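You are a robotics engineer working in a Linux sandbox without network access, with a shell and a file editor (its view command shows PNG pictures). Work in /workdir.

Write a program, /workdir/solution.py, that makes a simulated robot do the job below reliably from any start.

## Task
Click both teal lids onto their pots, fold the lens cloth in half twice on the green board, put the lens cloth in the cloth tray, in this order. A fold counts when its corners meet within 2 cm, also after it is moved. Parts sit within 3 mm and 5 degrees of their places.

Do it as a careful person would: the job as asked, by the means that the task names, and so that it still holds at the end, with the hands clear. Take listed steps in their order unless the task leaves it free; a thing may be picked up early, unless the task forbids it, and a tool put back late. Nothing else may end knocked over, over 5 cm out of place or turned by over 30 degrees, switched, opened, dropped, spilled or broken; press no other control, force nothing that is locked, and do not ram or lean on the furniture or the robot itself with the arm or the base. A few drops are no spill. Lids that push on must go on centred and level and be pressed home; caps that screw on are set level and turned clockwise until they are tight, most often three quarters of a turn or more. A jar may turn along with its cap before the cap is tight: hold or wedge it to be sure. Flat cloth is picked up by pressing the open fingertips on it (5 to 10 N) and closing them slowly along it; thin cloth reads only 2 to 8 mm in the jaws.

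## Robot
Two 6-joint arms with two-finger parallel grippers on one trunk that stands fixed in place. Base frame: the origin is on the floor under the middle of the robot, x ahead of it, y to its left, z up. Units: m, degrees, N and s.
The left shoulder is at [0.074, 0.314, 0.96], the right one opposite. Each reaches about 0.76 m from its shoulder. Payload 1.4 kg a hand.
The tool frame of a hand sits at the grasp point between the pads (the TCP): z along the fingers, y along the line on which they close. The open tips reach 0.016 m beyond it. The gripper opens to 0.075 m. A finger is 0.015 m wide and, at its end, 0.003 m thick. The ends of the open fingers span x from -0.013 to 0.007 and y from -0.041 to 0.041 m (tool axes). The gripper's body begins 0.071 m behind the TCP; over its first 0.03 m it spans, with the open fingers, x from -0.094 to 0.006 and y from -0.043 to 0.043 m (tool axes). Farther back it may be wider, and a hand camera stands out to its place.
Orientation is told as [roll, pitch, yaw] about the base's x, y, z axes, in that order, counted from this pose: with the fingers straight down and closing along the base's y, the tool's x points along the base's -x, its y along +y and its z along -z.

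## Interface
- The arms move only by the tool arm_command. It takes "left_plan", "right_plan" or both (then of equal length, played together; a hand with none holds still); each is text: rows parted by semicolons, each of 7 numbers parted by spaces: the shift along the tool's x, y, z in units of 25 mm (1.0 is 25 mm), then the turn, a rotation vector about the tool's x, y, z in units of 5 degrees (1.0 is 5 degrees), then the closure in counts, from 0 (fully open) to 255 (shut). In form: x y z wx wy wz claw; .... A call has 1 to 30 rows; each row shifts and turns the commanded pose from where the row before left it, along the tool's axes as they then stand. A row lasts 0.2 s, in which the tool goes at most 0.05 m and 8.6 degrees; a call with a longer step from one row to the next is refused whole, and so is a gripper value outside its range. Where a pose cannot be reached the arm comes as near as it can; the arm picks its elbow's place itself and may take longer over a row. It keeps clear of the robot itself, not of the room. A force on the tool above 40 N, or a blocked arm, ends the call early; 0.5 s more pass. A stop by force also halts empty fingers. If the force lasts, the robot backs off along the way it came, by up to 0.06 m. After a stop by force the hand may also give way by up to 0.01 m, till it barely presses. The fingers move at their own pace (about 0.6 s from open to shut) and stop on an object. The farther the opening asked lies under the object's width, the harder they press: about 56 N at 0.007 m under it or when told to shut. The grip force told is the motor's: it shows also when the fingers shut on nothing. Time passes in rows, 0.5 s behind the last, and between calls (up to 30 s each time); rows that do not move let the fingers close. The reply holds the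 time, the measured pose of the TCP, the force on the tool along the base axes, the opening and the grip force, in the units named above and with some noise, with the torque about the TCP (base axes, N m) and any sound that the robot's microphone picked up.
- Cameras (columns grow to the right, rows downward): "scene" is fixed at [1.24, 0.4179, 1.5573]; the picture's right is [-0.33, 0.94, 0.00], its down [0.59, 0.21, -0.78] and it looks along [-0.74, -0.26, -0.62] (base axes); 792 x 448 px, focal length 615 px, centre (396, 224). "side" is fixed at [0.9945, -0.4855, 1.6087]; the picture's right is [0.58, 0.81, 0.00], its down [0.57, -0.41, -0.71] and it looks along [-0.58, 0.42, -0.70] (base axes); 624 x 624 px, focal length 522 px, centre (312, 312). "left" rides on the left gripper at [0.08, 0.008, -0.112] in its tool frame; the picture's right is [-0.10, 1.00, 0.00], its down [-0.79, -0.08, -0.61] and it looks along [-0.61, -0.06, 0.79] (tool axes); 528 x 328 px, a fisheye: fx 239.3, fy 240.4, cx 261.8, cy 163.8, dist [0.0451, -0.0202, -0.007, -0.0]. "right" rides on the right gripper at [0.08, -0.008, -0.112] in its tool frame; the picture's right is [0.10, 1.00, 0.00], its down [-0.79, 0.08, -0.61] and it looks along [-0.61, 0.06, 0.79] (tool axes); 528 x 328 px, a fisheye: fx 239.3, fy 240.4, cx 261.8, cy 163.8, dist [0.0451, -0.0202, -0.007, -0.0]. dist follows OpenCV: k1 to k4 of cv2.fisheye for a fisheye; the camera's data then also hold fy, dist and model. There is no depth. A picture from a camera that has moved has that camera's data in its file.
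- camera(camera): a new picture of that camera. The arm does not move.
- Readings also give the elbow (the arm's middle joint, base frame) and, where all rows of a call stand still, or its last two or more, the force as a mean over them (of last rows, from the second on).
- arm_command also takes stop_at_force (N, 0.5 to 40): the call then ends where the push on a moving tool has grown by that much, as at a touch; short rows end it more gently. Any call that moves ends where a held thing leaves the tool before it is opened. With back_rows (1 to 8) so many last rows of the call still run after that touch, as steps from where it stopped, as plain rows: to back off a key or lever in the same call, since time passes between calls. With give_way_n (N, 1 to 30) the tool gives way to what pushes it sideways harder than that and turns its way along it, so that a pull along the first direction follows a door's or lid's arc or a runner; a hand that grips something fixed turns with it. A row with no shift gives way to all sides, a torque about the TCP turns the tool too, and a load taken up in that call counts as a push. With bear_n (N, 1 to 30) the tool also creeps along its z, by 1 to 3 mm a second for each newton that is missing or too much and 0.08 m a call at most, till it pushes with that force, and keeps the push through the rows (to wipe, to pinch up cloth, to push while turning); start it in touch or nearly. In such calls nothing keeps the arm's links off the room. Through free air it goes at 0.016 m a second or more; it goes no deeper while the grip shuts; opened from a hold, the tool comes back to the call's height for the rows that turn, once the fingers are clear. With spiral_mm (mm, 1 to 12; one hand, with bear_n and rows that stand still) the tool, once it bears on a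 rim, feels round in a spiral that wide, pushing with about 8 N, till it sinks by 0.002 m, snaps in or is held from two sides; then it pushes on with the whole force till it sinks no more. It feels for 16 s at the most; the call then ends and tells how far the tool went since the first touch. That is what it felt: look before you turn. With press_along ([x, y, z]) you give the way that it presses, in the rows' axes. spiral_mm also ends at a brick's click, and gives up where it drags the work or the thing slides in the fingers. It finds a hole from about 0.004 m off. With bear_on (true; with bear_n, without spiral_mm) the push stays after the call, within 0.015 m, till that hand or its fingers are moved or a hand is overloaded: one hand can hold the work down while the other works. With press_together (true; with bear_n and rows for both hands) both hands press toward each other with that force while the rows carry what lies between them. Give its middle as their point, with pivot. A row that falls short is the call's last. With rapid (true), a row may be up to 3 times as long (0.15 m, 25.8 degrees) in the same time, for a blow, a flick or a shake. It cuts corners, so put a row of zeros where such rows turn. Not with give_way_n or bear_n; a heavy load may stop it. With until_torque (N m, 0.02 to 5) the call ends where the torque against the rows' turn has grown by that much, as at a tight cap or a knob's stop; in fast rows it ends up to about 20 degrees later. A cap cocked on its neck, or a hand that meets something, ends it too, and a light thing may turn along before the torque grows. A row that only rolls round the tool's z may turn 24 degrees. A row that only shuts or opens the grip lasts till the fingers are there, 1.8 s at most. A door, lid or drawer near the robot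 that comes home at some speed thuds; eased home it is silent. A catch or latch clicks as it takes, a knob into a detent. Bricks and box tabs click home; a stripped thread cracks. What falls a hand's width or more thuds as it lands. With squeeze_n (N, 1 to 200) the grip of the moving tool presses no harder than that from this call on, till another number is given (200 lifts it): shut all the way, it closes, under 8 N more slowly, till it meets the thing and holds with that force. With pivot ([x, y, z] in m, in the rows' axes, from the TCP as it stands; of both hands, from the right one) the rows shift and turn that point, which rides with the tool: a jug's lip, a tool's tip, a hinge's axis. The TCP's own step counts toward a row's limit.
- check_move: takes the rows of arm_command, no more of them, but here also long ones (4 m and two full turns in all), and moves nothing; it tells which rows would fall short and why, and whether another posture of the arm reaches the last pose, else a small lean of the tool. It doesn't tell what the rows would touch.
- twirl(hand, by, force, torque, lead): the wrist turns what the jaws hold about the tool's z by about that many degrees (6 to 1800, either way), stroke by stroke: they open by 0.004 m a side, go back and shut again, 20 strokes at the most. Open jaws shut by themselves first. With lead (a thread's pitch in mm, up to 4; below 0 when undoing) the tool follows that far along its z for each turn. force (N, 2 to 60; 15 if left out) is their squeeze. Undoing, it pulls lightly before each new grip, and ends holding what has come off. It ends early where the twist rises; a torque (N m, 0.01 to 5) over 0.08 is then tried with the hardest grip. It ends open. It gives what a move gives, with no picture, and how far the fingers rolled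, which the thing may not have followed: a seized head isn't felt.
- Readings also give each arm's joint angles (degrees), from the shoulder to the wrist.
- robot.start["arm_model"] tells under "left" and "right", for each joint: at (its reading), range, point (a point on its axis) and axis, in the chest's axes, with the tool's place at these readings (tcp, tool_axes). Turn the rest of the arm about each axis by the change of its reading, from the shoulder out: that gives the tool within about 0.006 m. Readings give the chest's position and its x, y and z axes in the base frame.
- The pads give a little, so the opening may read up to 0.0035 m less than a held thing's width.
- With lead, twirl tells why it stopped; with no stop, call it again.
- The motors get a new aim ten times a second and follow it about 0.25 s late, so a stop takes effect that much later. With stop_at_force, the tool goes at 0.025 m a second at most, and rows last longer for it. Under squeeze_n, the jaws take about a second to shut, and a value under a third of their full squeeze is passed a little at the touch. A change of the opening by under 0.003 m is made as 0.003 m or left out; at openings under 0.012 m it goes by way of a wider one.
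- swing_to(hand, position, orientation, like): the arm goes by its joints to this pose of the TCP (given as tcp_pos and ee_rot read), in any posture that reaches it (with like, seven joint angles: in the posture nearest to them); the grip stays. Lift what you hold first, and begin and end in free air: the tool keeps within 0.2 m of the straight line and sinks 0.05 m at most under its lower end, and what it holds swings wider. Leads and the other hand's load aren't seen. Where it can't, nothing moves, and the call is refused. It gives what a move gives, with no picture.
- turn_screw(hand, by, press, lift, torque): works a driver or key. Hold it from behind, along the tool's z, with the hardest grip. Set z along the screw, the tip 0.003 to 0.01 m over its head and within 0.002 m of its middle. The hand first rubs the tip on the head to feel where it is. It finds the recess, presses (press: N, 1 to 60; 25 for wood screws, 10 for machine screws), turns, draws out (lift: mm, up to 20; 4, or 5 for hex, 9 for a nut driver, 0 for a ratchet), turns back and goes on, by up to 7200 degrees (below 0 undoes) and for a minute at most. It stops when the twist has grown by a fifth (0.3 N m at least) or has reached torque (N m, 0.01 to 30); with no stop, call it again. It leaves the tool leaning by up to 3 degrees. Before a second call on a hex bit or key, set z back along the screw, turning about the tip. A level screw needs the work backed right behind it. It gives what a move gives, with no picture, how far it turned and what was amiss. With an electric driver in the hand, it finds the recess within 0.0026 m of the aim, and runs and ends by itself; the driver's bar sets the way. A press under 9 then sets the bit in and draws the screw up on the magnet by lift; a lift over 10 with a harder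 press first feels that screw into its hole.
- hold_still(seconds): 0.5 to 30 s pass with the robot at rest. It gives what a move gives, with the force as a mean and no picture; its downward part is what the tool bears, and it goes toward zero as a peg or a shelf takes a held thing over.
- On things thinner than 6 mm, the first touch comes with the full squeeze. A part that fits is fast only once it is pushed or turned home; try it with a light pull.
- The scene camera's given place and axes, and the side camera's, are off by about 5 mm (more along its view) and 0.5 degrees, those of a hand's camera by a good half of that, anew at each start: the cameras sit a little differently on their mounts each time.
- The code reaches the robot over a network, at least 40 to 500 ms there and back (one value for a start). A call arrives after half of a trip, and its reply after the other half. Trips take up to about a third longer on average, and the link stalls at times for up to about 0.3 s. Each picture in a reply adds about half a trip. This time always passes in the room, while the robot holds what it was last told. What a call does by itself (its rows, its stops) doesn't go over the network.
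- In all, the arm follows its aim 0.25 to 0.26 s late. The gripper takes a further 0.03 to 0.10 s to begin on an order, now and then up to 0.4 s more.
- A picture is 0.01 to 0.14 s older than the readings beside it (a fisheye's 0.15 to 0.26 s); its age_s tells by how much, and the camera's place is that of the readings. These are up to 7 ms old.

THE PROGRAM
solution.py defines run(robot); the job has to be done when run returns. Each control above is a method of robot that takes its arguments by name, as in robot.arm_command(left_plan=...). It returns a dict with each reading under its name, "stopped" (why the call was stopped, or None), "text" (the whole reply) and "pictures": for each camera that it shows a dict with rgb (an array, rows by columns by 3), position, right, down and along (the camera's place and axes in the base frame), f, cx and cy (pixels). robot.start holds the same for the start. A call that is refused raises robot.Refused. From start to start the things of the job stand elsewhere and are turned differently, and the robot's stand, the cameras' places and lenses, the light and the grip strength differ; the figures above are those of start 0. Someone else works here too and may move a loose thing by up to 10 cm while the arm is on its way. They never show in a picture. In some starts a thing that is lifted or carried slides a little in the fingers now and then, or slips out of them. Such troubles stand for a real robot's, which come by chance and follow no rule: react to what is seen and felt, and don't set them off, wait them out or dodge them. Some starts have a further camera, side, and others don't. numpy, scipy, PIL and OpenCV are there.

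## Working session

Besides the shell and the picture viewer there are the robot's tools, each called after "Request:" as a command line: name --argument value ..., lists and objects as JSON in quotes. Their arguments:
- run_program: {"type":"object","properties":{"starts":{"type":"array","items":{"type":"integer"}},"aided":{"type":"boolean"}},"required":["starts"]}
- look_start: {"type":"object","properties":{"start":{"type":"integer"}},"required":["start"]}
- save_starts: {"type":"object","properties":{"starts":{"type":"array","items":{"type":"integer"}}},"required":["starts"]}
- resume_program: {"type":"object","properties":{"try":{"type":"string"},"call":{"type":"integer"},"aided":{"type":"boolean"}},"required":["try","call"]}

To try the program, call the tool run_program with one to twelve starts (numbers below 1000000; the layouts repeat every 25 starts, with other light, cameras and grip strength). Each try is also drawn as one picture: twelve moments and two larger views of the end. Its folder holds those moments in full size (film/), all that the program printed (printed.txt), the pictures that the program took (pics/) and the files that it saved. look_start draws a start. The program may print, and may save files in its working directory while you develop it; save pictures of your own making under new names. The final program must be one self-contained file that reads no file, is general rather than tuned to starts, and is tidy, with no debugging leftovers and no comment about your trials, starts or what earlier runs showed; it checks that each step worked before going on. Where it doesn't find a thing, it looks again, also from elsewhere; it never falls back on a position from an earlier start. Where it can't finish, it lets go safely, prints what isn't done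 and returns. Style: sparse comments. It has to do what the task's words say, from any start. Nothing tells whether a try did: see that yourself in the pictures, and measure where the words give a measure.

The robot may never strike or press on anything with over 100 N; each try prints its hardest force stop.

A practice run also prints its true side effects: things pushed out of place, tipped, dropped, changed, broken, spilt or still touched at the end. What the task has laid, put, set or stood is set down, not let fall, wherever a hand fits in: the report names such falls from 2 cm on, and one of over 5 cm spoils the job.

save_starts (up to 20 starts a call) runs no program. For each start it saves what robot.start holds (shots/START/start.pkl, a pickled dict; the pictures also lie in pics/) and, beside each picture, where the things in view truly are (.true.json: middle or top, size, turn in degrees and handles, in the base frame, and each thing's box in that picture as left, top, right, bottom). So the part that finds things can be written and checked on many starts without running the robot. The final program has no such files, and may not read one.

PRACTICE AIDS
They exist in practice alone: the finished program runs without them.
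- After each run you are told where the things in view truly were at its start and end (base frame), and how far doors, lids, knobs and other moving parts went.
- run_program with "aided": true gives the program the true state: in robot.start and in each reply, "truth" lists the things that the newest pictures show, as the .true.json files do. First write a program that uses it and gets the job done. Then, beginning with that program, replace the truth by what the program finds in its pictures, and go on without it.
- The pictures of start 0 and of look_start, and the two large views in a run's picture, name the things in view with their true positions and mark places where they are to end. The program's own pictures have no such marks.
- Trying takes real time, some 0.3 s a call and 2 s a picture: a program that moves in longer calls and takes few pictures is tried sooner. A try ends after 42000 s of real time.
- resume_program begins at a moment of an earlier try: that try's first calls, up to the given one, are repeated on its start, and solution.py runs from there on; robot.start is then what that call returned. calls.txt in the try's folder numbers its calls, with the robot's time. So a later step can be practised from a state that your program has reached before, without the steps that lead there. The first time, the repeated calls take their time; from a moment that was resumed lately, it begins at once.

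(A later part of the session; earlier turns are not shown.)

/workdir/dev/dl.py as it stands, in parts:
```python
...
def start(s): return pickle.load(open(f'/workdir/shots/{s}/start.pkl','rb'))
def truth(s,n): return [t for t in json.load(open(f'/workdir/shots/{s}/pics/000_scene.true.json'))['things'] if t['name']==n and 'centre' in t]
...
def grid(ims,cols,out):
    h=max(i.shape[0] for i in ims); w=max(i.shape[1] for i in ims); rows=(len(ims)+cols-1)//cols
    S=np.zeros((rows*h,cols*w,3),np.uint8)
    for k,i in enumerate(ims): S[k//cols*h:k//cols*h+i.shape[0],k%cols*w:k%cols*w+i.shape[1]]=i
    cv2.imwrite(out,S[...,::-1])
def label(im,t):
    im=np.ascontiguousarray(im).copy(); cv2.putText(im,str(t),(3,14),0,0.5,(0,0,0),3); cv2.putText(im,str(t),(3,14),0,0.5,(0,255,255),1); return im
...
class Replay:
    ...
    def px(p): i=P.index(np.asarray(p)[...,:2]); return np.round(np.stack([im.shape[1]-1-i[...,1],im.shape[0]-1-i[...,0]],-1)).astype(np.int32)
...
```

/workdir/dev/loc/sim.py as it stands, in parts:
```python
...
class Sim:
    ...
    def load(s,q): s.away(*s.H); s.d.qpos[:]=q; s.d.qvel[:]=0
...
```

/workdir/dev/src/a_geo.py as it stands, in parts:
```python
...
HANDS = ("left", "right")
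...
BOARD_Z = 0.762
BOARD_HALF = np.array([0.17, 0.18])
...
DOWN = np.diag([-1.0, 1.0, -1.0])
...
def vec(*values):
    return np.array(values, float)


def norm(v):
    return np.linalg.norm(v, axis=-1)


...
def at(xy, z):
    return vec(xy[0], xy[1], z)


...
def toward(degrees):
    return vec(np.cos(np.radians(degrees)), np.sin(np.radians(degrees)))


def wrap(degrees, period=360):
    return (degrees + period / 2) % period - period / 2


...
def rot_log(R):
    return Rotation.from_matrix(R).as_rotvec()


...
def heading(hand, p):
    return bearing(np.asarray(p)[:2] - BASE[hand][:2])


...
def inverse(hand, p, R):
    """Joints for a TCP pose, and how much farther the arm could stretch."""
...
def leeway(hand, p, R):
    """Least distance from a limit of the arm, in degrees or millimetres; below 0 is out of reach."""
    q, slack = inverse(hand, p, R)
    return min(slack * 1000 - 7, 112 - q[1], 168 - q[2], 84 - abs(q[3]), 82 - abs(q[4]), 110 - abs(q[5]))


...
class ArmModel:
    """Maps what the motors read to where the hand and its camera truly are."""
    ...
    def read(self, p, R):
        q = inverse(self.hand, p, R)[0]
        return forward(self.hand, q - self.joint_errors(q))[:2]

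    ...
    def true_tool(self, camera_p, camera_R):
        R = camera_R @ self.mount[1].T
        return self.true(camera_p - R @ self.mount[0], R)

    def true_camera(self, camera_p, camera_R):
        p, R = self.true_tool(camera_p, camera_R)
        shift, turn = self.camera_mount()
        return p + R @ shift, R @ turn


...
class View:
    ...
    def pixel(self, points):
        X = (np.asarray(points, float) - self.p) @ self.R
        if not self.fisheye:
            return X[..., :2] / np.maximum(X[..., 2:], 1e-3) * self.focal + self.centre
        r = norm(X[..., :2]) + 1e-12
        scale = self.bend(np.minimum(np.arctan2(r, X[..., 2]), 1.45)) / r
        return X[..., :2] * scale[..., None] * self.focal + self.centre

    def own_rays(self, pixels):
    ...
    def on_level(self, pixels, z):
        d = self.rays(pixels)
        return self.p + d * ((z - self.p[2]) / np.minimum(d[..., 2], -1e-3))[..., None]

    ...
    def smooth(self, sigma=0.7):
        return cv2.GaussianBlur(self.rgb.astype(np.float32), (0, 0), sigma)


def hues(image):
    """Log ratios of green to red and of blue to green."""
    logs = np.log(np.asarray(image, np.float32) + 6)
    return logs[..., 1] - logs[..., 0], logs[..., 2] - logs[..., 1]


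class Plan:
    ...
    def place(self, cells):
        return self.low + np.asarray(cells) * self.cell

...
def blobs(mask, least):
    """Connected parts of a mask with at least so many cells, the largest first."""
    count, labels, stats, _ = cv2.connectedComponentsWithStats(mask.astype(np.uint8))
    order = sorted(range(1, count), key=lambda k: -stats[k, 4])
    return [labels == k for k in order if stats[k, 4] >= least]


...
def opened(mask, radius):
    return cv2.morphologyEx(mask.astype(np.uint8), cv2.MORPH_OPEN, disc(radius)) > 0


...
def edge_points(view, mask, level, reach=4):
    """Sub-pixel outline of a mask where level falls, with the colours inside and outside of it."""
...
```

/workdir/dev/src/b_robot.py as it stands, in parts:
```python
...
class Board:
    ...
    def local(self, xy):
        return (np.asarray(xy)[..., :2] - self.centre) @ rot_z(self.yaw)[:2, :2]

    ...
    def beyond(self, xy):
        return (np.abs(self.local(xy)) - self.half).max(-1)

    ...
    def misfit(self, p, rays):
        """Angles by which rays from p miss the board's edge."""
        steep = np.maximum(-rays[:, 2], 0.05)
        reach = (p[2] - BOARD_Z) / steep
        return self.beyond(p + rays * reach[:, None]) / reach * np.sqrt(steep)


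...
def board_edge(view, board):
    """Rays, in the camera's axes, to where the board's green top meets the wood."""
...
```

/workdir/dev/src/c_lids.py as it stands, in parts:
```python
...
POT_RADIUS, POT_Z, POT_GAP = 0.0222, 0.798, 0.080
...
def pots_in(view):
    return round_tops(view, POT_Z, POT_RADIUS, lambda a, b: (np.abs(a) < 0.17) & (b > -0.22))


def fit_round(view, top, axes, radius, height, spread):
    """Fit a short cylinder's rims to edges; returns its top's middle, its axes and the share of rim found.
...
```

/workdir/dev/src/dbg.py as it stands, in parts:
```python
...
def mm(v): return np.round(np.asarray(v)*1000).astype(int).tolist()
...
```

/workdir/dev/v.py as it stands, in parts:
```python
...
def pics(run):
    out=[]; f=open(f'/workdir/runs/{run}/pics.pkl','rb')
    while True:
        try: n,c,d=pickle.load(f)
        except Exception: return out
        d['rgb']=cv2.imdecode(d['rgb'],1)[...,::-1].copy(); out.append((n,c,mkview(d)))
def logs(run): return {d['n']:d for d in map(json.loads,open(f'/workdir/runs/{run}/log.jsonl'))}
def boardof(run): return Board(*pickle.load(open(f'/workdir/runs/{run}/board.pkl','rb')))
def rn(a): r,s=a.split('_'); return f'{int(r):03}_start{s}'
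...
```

View /workdir/dev/s1.png

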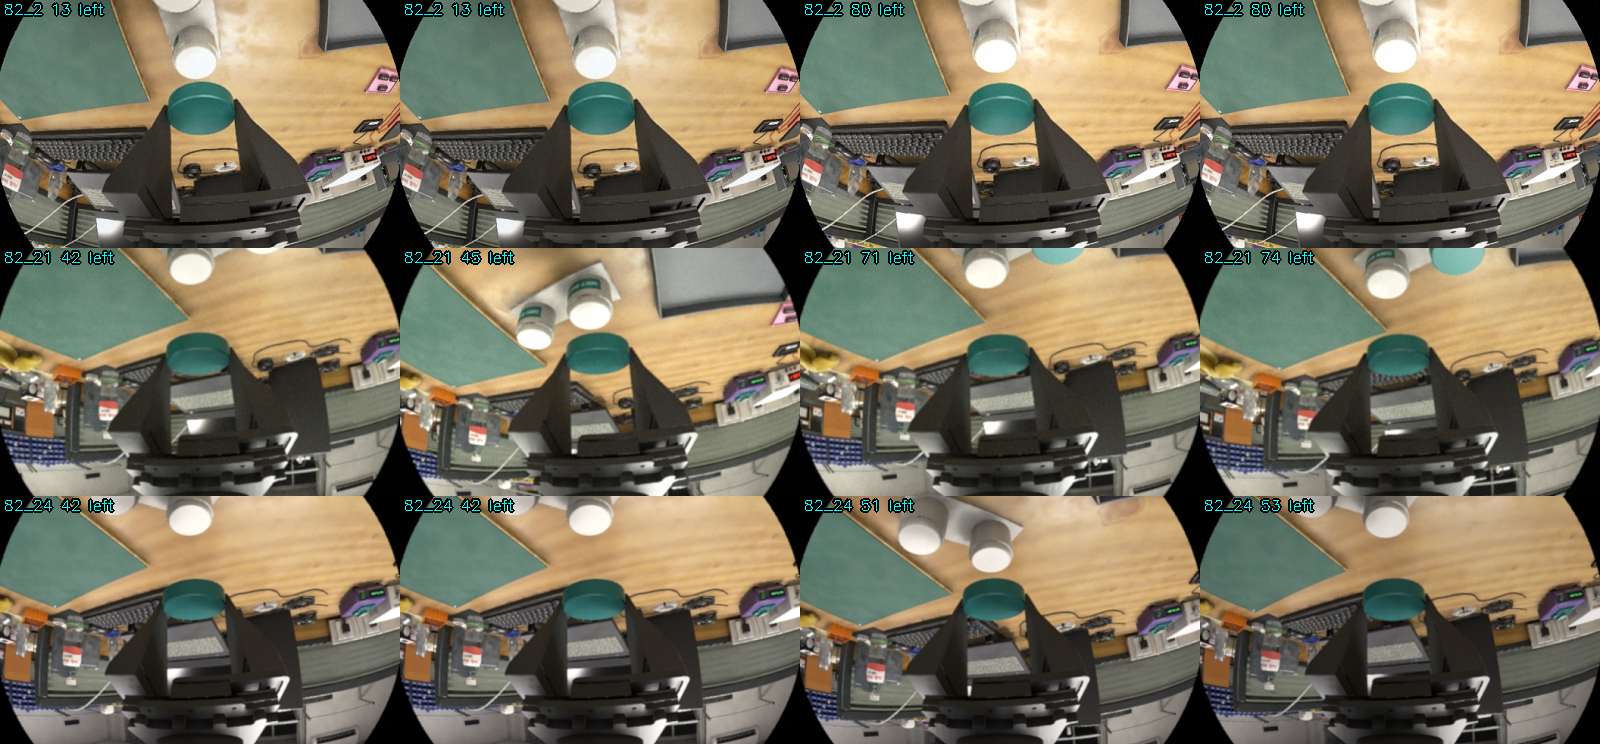

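```bash
cd /workdir/dev; python3 - <<'EOF'
exec(open('v.py').read().split("if __name__")[0])
for a,ns in(('82_2',(11,12,13,14,15,16,17)),('82_21',(41,42,44,45,46,47)),('82_24',(41,42,50,51,52,53))):
    L=logs(rn(a)); P={n:v for n,c,v in pics(rn(a))}; s=int(a.split('_')[1]); m=pickle.load(open(f'cal/{s}.pkl','rb'))[0]['left'][0]; print(a,np.round(m,1))
    for n in ns:
        d=L[n]
        if d['call']=='camera': v=P[n]; print(n,'cam tool',mm(v.tool[0]),np.round(inverse('left',*v.tool)[0]),round(leeway('left',*v.tool)))
        else: print(n,d['args'],d['left_tcp_pos'],d['left_ee_rot'],d['left_joint angles'],d['left_force'],d['time'])
EOF
```

```text
82_2 [-0.9 -0.2 -0.2  2.8  2.1  3.9  1.1  1.1  1.8 -2.8 -1.6  5.4  0.1  0.   0. ]
11 {'left_plan': 6} [0.4423, 0.3558, 0.867] [-4.1, -21.6, 29.3] [-9.0, 19.0, 0.0, 109.0, 30.4, 93.5, 18.9] [-0.2, -0.6, -0.1] 13.7
12 {'left_plan': 8} [0.6133, 0.3187, 0.8971] [-3.5, -23.7, 7.0] [-2.8, 59.7, 0.0, 34.7, 61.8, 88.3, 3.9] [-4.9, -0.7, -0.6] 16.0
13 cam tool [600, 319, 893] [ 2. 60. 35. 65.  0.  0.] 2
14 {'left_plan': 14} [0.4447, 0.3563, 0.7729] [-3.4, -21.0, 13.7] [-9.6, 31.6, 0.0, 115.2, 12.0, 88.0, 3.8] [0.7, 0.2, -0.5] 19.9
15 {'left_plan': 1} [0.4434, 0.3562, 0.7717] [-3.6, -20.8, 13.7] [-9.7, 31.7, 0.0, 115.4, 11.9, 87.9, 3.8] [1.0, -0.6, 0.8] 21.0
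16 {'left_plan': 3} [0.4416, 0.3563, 0.8669] [-3.5, -20.1, 13.8] [-9.7, 20.4, 0.0, 106.8, 32.5, 87.9, 3.8] [-0.2, -0.9, -1.4] 22.2
17 {'left_plan': 6} [0.2918, 0.4016, 1.0073] [-4.3, -28.8, 29.8] [-25.8, -21.1, 0.0, 117.5, 54.6, 87.6, 3.5] [1.5, -1.2, 1.9] 24.1
82_21 [-1.4 -3.   0.5 -1.6 -1.  -1.6  4.1  0.1  1.1  4.2  0.5 -3.7  0.1 -0.4 -0. ]
41 {'left_plan': 6} [0.5934, 0.0737, 0.872] [2.1, -27.7, -25.4] [23.5, 63.2, 0.0, 34.6, 54.5, 91.2, -1.7] [3.6, -1.3, 0.9] 60.4
42 cam tool [593, 54, 888] [-25.  62.  35.  53.   0.   0.] 2
44 {'left_plan': 5} [0.5782, 0.1581, 0.8606] [1.9, -23.7, -17.6] [15.8, 52.5, 0.0, 56.3, 47.4, 91.2, -1.6] [-1.6, 0.0, -1.0] 63.1
45 cam tool [580, 139, 875] [-17.  51.  57.  46.   0.   0.] 29
46 {'left_plan': 3} [0.5987, 0.1464, 0.8856] [2.1, -28.3, -18.5] [16.4, 53.7, 0.0, 49.6, 48.3, 91.2, -1.8] [-1.8, 0.3, -0.1] 64.8
47 cam tool [599, 127, 899] [-18.  52.  50.  47.   0.   0.] 19
82_24 [-0.2 -1.6 -0.8 -2.5 -1.  -6.4  3.3  0.6  1.6  2.7  3.4 -2.3  0.1 -0.2 -0.1]
41 {'left_plan': 8} [0.6091, 0.1227, 0.8795] [4.7, -28.6, -25.8] [18.7, 59.3, 0.0, 40.8, 51.0, 91.3, -6.2] [-0.3, -0.5, 0.4] 58.8
42 cam tool [617, 109, 892] [-19.  58.  42.  48.   0.  -0.] 8
50 {'left_plan': 5} [0.5858, 0.1324, 0.8658] [4.4, -25.7, -25.8] [18.6, 54.1, 0.0, 52.9, 47.0, 91.2, -6.5] [-1.0, -0.3, -1.2] 69.1
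51 cam tool [595, 119, 877] [-19.  53.  53.  44.   0.   0.] 23
52 {'left_plan': 3} [0.5983, 0.1275, 0.8606] [4.5, -23.0, -25.8] [18.8, 65.2, 0.0, 32.2, 59.3, 91.7, -6.5] [5.8, -2.2, -0.1] 70.6
53 cam tool [606, 114, 871] [-19.  64.  32.  57.   1.   0.] 0
```

```bash
cd /workdir/dev; cat > t24.py <<'EOF'
exec(open('v.py').read().split("if __name__")[0])
ims=[]
for a,n in(('82_2',13),('82_2',80),('82_21',42),('82_21',45),('82_24',42),('82_24',51)):
    v=[p for p in pics(rn(a)) if p[0]<=n][-1][2]; L=logs(rn(a))[n]; h=[t for t in L['truth'] if 'holder' in t['name']][0]; B=boardof(rn(a)); s=int(a.split('_')[1]); tb=truth(s,'green board')[0]; TB=Board(tb['centre'][:2],wrap(tb['yaw'],90))
    im=cv2.resize(v.rgb,None,fx=2,fy=2,interpolation=cv2.INTER_CUBIC); px=lambda P:np.round(v.pixel(P)*2+.5).astype(np.int32)
    sq=np.array([(1,1),(1,-1),(-1,-1),(-1,1),(1,1)])*BOARD_HALF; pts=np.concatenate([np.linspace(p,q,30) for p,q in zip(sq,sq[1:])]); cv2.polylines(im,[px(np.c_[B.place(pts),np.full(len(pts),BOARD_Z)])],False,(255,0,0),1)
    for k in(1,-1):
        c=B.place(TB.local(np.array(h['centre'][:2])+k*.04*toward(h['yaw']))); cv2.polylines(im,[px(np.c_[c+POT_RADIUS*toward(np.arange(0,360,10)).T,np.full(36,POT_Z)])],True,(255,0,0),1)
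    print(a,mm(B.centre-TB.centre),round(B.yaw-TB.yaw,1),[round(x,1) for x in v.focal],v.centre,v.dist)
    ims.append(label(im[:330,150:680],f'{a} {n}'))
grid(ims,3,'s1.png')
EOF
python3 t24.py
```

```text
82_2 [-10, 2] 0.8 [np.float64(239.3), np.float64(240.4)] [261.3 163.3] [ 0.0451 -0.0202 -0.007  -0.    ]
82_2 [-10, 2] 0.8 [np.float64(239.3), np.float64(240.4)] [261.3 163.3] [ 0.0451 -0.0202 -0.007  -0.    ]
82_21 [-4, -11] -1.4 [np.float64(239.3), np.float64(240.4)] [261.3 163.3] [ 0.0451 -0.0202 -0.007  -0.    ]
82_21 [-4, -11] -1.4 [np.float64(239.3), np.float64(240.4)] [261.3 163.3] [ 0.0451 -0.0202 -0.007  -0.    ]
82_24 [17, -10] -0.5 [np.float64(239.3), np.float64(240.4)] [261.3 163.3] [ 0.0451 -0.0202 -0.007  -0.    ]
82_24 [17, -10] -0.5 [np.float64(239.3), np.float64(240.4)] [261.3 163.3] [ 0.0451 -0.0202 -0.007  -0.    ]
```

View /workdir/dev/s1.png

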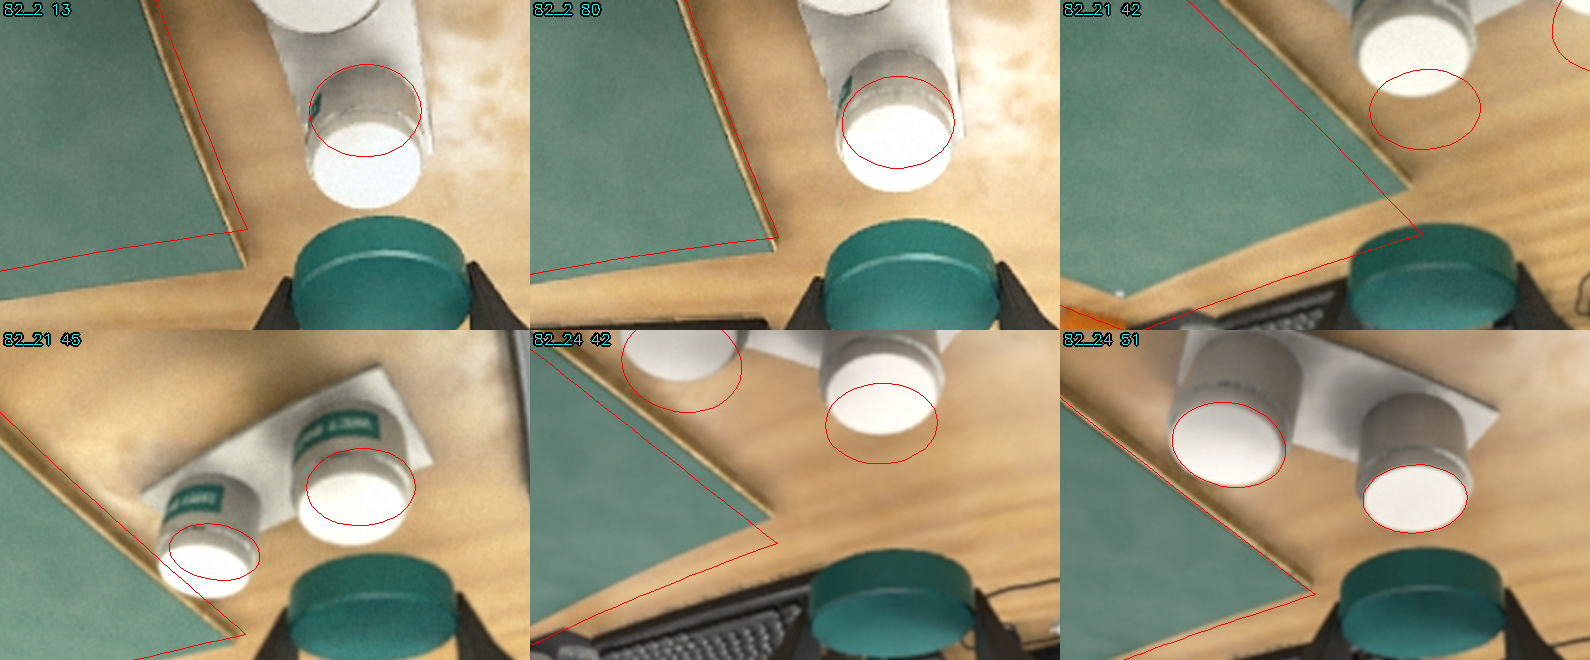

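```bash
cd /workdir/dev; ls ../runs/082_start2/pics | head -8; cat > t25.py <<'EOF'
exec(open('v.py').read().split("if __name__")[0])
for a,ns in(('82_2',(13,28,43,58,80,87,91)),('82_21',(42,45,47,71,74,77,80,95,98)),('82_24',(42,51,53,56,62,78,81))):
  PP=pics(rn(a)); LL=logs(rn(a)); B=boardof(rn(a)); s=int(a.split('_')[1]); tb=truth(s,'green board')[0]; TB=Board(tb['centre'][:2],wrap(tb['yaw'],90)); M=ArmModel('left',start(s)); M.errors,M.mount=pickle.load(open(f'cal/{s}.pkl','rb'))[0]['left']
  for n in ns:
    v=[p for p in PP if p[0]<=n][-1][2]; d=LL[n-1]; h=[t for t in LL[n]['truth'] if 'holder' in t['name']][0]
    R=v.told[1]@M.mount[1].T; p=v.told[0]-R@M.mount[0]; R0=Rotation.from_euler('xyz',d['left_ee_rot'],degrees=True).as_matrix()@DOWN
    rays=board_edge(v,B); base=M.errors.copy(); tops=[]
    for xy in pots_in(v):
        t=fit_round(v,at(xy,POT_Z),np.eye(3),POT_RADIUS,0,vec(.008,.008,.005,.01,.01))[0]; c=min([at(B.place(TB.local(np.array(h['centre'][:2])+k*.04*toward(h['yaw']))),POT_Z) for k in(1,-1)],key=lambda c:norm(c-t)); tops.append((v.R.T@(t-v.p),c))
    def mis(x):
        M.errors=base+np.r_[x,np.zeros(9)]; P,Q=M.true_camera(*v.told); return np.r_[B.misfit(P,rays@Q.T)*240,np.ravel([(P+Q@t-c)*500 for t,c in tops])]
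    r=least_squares(lambda x:np.r_[mis(x),x*.3],np.zeros(6),loss='soft_l1'); M.errors=base
    print(a,n,'moved',np.round((p-d['left_tcp_pos'])*1000,1),np.round(np.degrees(rot_log(R@R0.T)),1),'q',np.round(d['left_joint angles'])[[1,3,4]],'rows',d['args'],'dt',round(d['time']-[LL[k]['time'] for k in range(n-2,0,-1) if 'time' in LL[k]][0],1),'dq',np.round(r.x,1),round(np.median(np.abs(r.fun)),1))
EOF
python3 t25.py; python3 -c "
import json,glob
for s in (2,21,24): print([json.load(open(f)).get('age_s') for f in sorted(glob.glob(f'/workdir/runs/082_start{s}/pics/*left.json'))[:14]])"
```

```text
000_left.json
000_left.png
000_right.json
000_right.png
000_scene.json
000_scene.png
000_side.json
000_side.png
82_2 13 moved [-0.4  0.4  0.5] [0.  0.  0.1] q [60. 35. 62.] rows {'left_plan': 8} dt 2.3 dq [ 0.4 -0.7  3.6 -0.1  0.1 -0.1] 0.1
82_2 28 moved [-0.9  0.2  0.2] [-0.   0.1  0. ] q [60. 34. 62.] rows {'left_plan': 8} dt 2.3 dq [ 0.4 -0.3  3.1  0.2  0.1 -0.1] 0.1
82_2 43 moved [-0.2  0.3  0.7] [ 0. -0. -0.] q [60. 37. 60.] rows {'left_plan': 8} dt 2.3 dq [ 0.4 -0.7  2.5 -0.2  0.1 -0.1] 0.1
82_2 58 moved [-0.3  0.5  0.4] [0.  0.1 0. ] q [60. 35. 61.] rows {'left_plan': 8} dt 2.3 dq [ 0.4 -0.6  3.1  0.1  0.1 -0.1] 0.1
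82_2 80 moved [-0.2  0.1  0.4] [-0. -0. -0.] q [58. 38. 60.] rows {'left_plan': 8} dt 2.3 dq [ 0.4 -0.8  2.1 -0.2  0.2 -0.2] 0.1
82_2 87 moved [-0.9 -0.1 -2.2] [-0.   0.3 -0. ] q [66. 23. 68.] rows {'left_plan': 5} dt 1.6 dq [ 0.4 -0.2  5.6  0.9 -0.1  0.4] 0.1
82_2 91 moved [-0.3  0.5  1.3] [-0. -0. -0.] q [54. 54. 49.] rows {'left_plan': 3} dt 2.4 dq [-0.1 -2.5 -1.9 -1.5  0.8 -0.5] 0.1
82_21 42 moved [ 1.5 -0.1  2.1] [-0.1 -0.3  0.1] q [63. 35. 54.] rows {'left_plan': 6} dt 1.9 dq [ 0.4 -5.   7.  -6.   0.2  0.2] 0.1
82_21 45 moved [ 0.2 -0.4  1.4] [-0.1 -0.1 -0. ] q [52. 56. 47.] rows {'left_plan': 5} dt 2.7 dq [ 1.  -2.6  6.2 -4.1 -0.2  0.5] 0.1
82_21 47 moved [-0.1 -0.2  0. ] [0.  0.  0.1] q [54. 50. 48.] rows {'left_plan': 3} dt 1.7 dq [ 1.2 -3.3  6.6 -4.2 -0.2  0.5] 0.1
82_21 71 moved [ 1.3 -2.2  2.5] [-0.2 -0.6 -0.1] q [62. 36. 55.] rows {'left_plan': 7} dt 2.1 dq [ 0.8 -4.8  6.9 -5.6  0.2  0.2] 0.1
82_21 74 moved [-0.9  0.2 -5.2] [ 0.3  0.5 -0. ] q [69. 24. 63.] rows {'left_plan': 3} dt 2.0 dq [ 1.2 -1.8 -0.  -4.  -1.3  0.9] 0.2
82_21 77 moved [-1.5  0.4 -1. ] [ 0.1  0.3 -0. ] q [62. 34. 56.] rows {'left_plan': 3} dt 2.0 dq [  0.8  -8.8  21.6 -12.   -1.1   2. ] 0.8
82_21 80 moved [ 0.1 -0.   0.1] [0.  0.  0.1] q [64. 32. 57.] rows {'left_plan': 3} dt 2.0 dq [ 1.  -3.9  9.7 -7.1 -1.   1.3] 0.7
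82_21 95 moved [ 1.8 -1.3  5.8] [-0.4 -0.9 -0.2] q [64. 33. 56.] rows {'left_plan': 8} dt 2.2 dq [ 0.8 -4.6  6.1 -5.9  0.2  0.1] 0.1
82_21 98 moved [ 0.  -0.2 -0.4] [ 0. -0.  0.] q [67. 26. 61.] rows {'left_plan': 3} dt 2.1 dq [ 1.2 -1.   4.1 -6.2 -1.9  1.2] 0.5
82_24 42 moved [-0.8  0.1  0.8] [-0.1 -0.3  0.1] q [59. 41. 51.] rows {'left_plan': 8} dt 2.5 dq [ 0.3 -2.9  3.4 -2.6  0.   0.4] 0.1
82_24 51 moved [-0.6  0.3  0.2] [-0.  -0.1  0.1] q [54. 53. 47.] rows {'left_plan': 5} dt 1.6 dq [ 0.4 -2.7  4.6 -2.8 -0.   0.2] 0.1
82_24 53 moved [-1.2  0.4  0.2] [ 0.1  0.2 -0. ] q [65. 32. 59.] rows {'left_plan': 3} dt 1.5 dq [ 0.6 -1.9 -1.6 -2.5 -0.4  0.3] 0.1
82_24 56 moved [-2.1  0.4 -2.4] [0.1 0.3 0. ] q [64. 28. 60.] rows {'left_plan': 3} dt 1.8 dq [ 0.6 -6.8 12.  -7.  -0.3  0.4] 0.1
82_24 62 moved [ 0.2 -0.3  0.9] [-0.1 -0.3  0. ] q [69. 30. 61.] rows {'left_plan': 5} dt 1.6 dq [ 0.7 -1.1 -1.  -2.6 -0.7  0.4] 0.1
82_24 78 moved [-0.5  0.3 -0.5] [-0.  0.  0.] q [61. 39. 53.] rows {'left_plan': 8} dt 2.2 dq [ 0.3 -1.7 -1.3 -1.9 -0.2  0.3] 0.1
82_24 81 moved [-0.3  0.1 -0.1] [0. 0. 0.] q [61. 40. 53.] rows {'left_plan': 3} dt 1.7 dq [ 0.3 -4.7  8.3 -4.5  0.   0.3] 0.1
[0.166, 0.177, 0.188, 0.166, 0.19, 0.194, 0.179, 0.186, 0.187, 0.185, 0.166, 0.171, 0.169, 0.163]
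[0.215, 0.232, 0.215, 0.244, 0.24, 0.213, 0.232, 0.231, 0.227, 0.236, 0.234, 0.23, 0.241, 0.223]
[0.183, 0.184, 0.179, 0.18, 0.159, 0.155, 0.156, 0.153, 0.174, 0.175, 0.185, 0.168, 0.183, 0.176]
```

```bash
cd /workdir/dev; cat > t26.py <<'EOF'
exec(open('v.py').read().split("if __name__")[0])
rows=[]
for run in sorted(os.path.basename(g) for g in glob.glob('../runs/082_*')):
  LL=logs(run); B=boardof(run); s=int(run.split('start')[1]); cal=pickle.load(open(f'cal/{s}.pkl','rb'))[0]; st=start(s)
  for n,c,v in pics(run):
    if c not in HANDS: continue
    M=ArmModel(c,st); M.errors,M.mount=cal[c]; base=M.errors.copy(); v.p,v.R=M.true_camera(*v.told)
    image=v.smooth(); P=[]
    for part in blobs(opened(hues(image)[0]>0.06,1),500)[:3]:
        pts,i,o=edge_points(v,part,image[...,1]-image[...,0]); P.append(pts[(hues(i)[0]>.1)&(hues(o)[0]<-.09)&(hues(o)[1]>2.6*hues(o)[0]-.1)][::4])
    if not P: continue
    pix=np.concatenate(P); pix=pix[np.abs(B.beyond(v.on_level(pix,BOARD_Z)))<.06]; rays=v.own_rays(pix)
    if len(rays)<60: continue
    def mis(x):
        M.errors=base+np.r_[x,np.zeros(9)]; P,Q=M.true_camera(*v.told); return B.misfit(P,rays@Q.T)*240
    x=np.zeros(6)
    for sc in(10,2): x=least_squares(lambda x:np.r_[mis(x),x*.7],x,loss='cauchy',f_scale=sc,max_nfev=15).x
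    m=mis(x); t1=M.true_tool(*v.told); M.errors=base; t0=M.true_tool(*v.told)
    if np.mean(np.abs(m)<1)<.75: continue
    cmds=[LL[k] for k in range(n,0,-1) if c+'_tcp_pos' in LL[k]]; d=cmds[0]; prev=cmds[1] if len(cmds)>1 else d
    R=v.told[1]@M.mount[1].T; p=v.told[0]-R@M.mount[0]; q=np.array(d[c+'_joint angles']); o=at(toward(heading(c,p)),0); sh=t1[0]-t0[0]
    rows.append((s,c,n,q[3],x[1:4].sum(),sh@o*1000,np.cross(o,sh)[2]*1000,sh[2]*1000,norm(p-d[c+'_tcp_pos'])*1000,*(q-prev[c+'_joint angles'])[[1,3,4]],*x))
pickle.dump(rows,open('/tmp/rows.pkl','wb'))
A=np.array([r[3:] for r in rows])
for lo,hi in((0,35),(35,42),(42,50),(50,60),(60,75),(75,100),(100,180)):
    k=(A[:,0]>=lo)&(A[:,0]<hi); print(lo,hi,k.sum(),'rms pitch,rad,lat,z,moved',np.round(np.sqrt((A[k,1:6]**2).mean(0)),1),'median abs',np.round(np.median(np.abs(A[k,1:6]),0),1))
EOF
time python3 t26.py
```

```text
0 35 13 rms pitch,rad,lat,z,moved [ 2.2  7.9  4.8 10.   1.7] median abs [ 2.2  7.8  4.  11.2  0.9]
35 42 16 rms pitch,rad,lat,z,moved [1.6 5.2 3.3 8.  1.3] median abs [0.6 3.6 2.5 3.4 0.7]
42 50 27 rms pitch,rad,lat,z,moved [0.5 4.1 3.6 3.4 1.2] median abs [0.2 0.9 2.4 1.8 1. ]
50 60 16 rms pitch,rad,lat,z,moved [0.5 3.5 5.6 6.  1.8] median abs [0.2 1.7 2.6 3.5 1.6]
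60 75 50 rms pitch,rad,lat,z,moved [1.  6.  8.4 7.6 1.1] median abs [0.2 1.2 1.  1.  1. ]
75 100 113 rms pitch,rad,lat,z,moved [0.3 1.3 3.2 1.9 1.1] median abs [0.1 0.6 1.  0.7 0.9]
100 180 78 rms pitch,rad,lat,z,moved [ 1.8 10.9  3.9 11.1  1.1] median abs [0.2 1.3 2.  0.7 1. ]
real	0m12.407s
user	0m12.671s
sys	0m0.271s
```

```bash
cd /workdir/dev; ls; wc -l src/*.py; cat x
```

```text
b
build.sh
c1.png
c2.png
cal
cal.pkl
cal1.py
cal2.py
col1.py
crop.py
crops.py
dl.py
lg.py
loc
s1.png
s2.png
sheet.py
show.py
src
t1.py
t10.py
t11.py
t12.py
t13.py
t14.py
t15.py
t16.py
t17.py
t2.py
t20.py
t21.py
t22.py
t23.py
t24.py
t25.py
t26.py
t3.py
t4.py
t5.py
t6.py
t7.py
t8.py
t9.py
top.py
truths.py
v.py
x
z.py
zz.py
   327 src/a_geo.py
   256 src/b_robot.py
    81 src/base0.py
   346 src/c_lids.py
    28 src/cam0.py
    95 src/d_old2.py
   113 src/d_see.py
    76 src/dbg.py
    60 src/dbg_old2.py
    10 src/e_a.py
     7 src/e_b.py
    10 src/e_c.py
    17 src/e_cal.py
     9 src/e_cal2.py
    15 src/e_d.py
     5 src/e_d2.py
     5 src/e_l.py
    19 src/e_l2.py
     3 src/e_p.py
   104 src/e_p0.py
   171 src/e_q.py
   220 src/e_q_old.py
     7 src/e_s.py
   401 src/f_cloth.py
   181 src/f_old.py
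   230 src/f_old2.py
    47 src/x_util.py
  2843 total
#!/bin/bash
cd /workdir/dev; printf 'def run(robot):\n    global LIMIT\n    arms,board=begin(robot); cl=Cloth(arms,board); %s\n' "$1" > src/e_p.py; ./b $2 e_p.py
```

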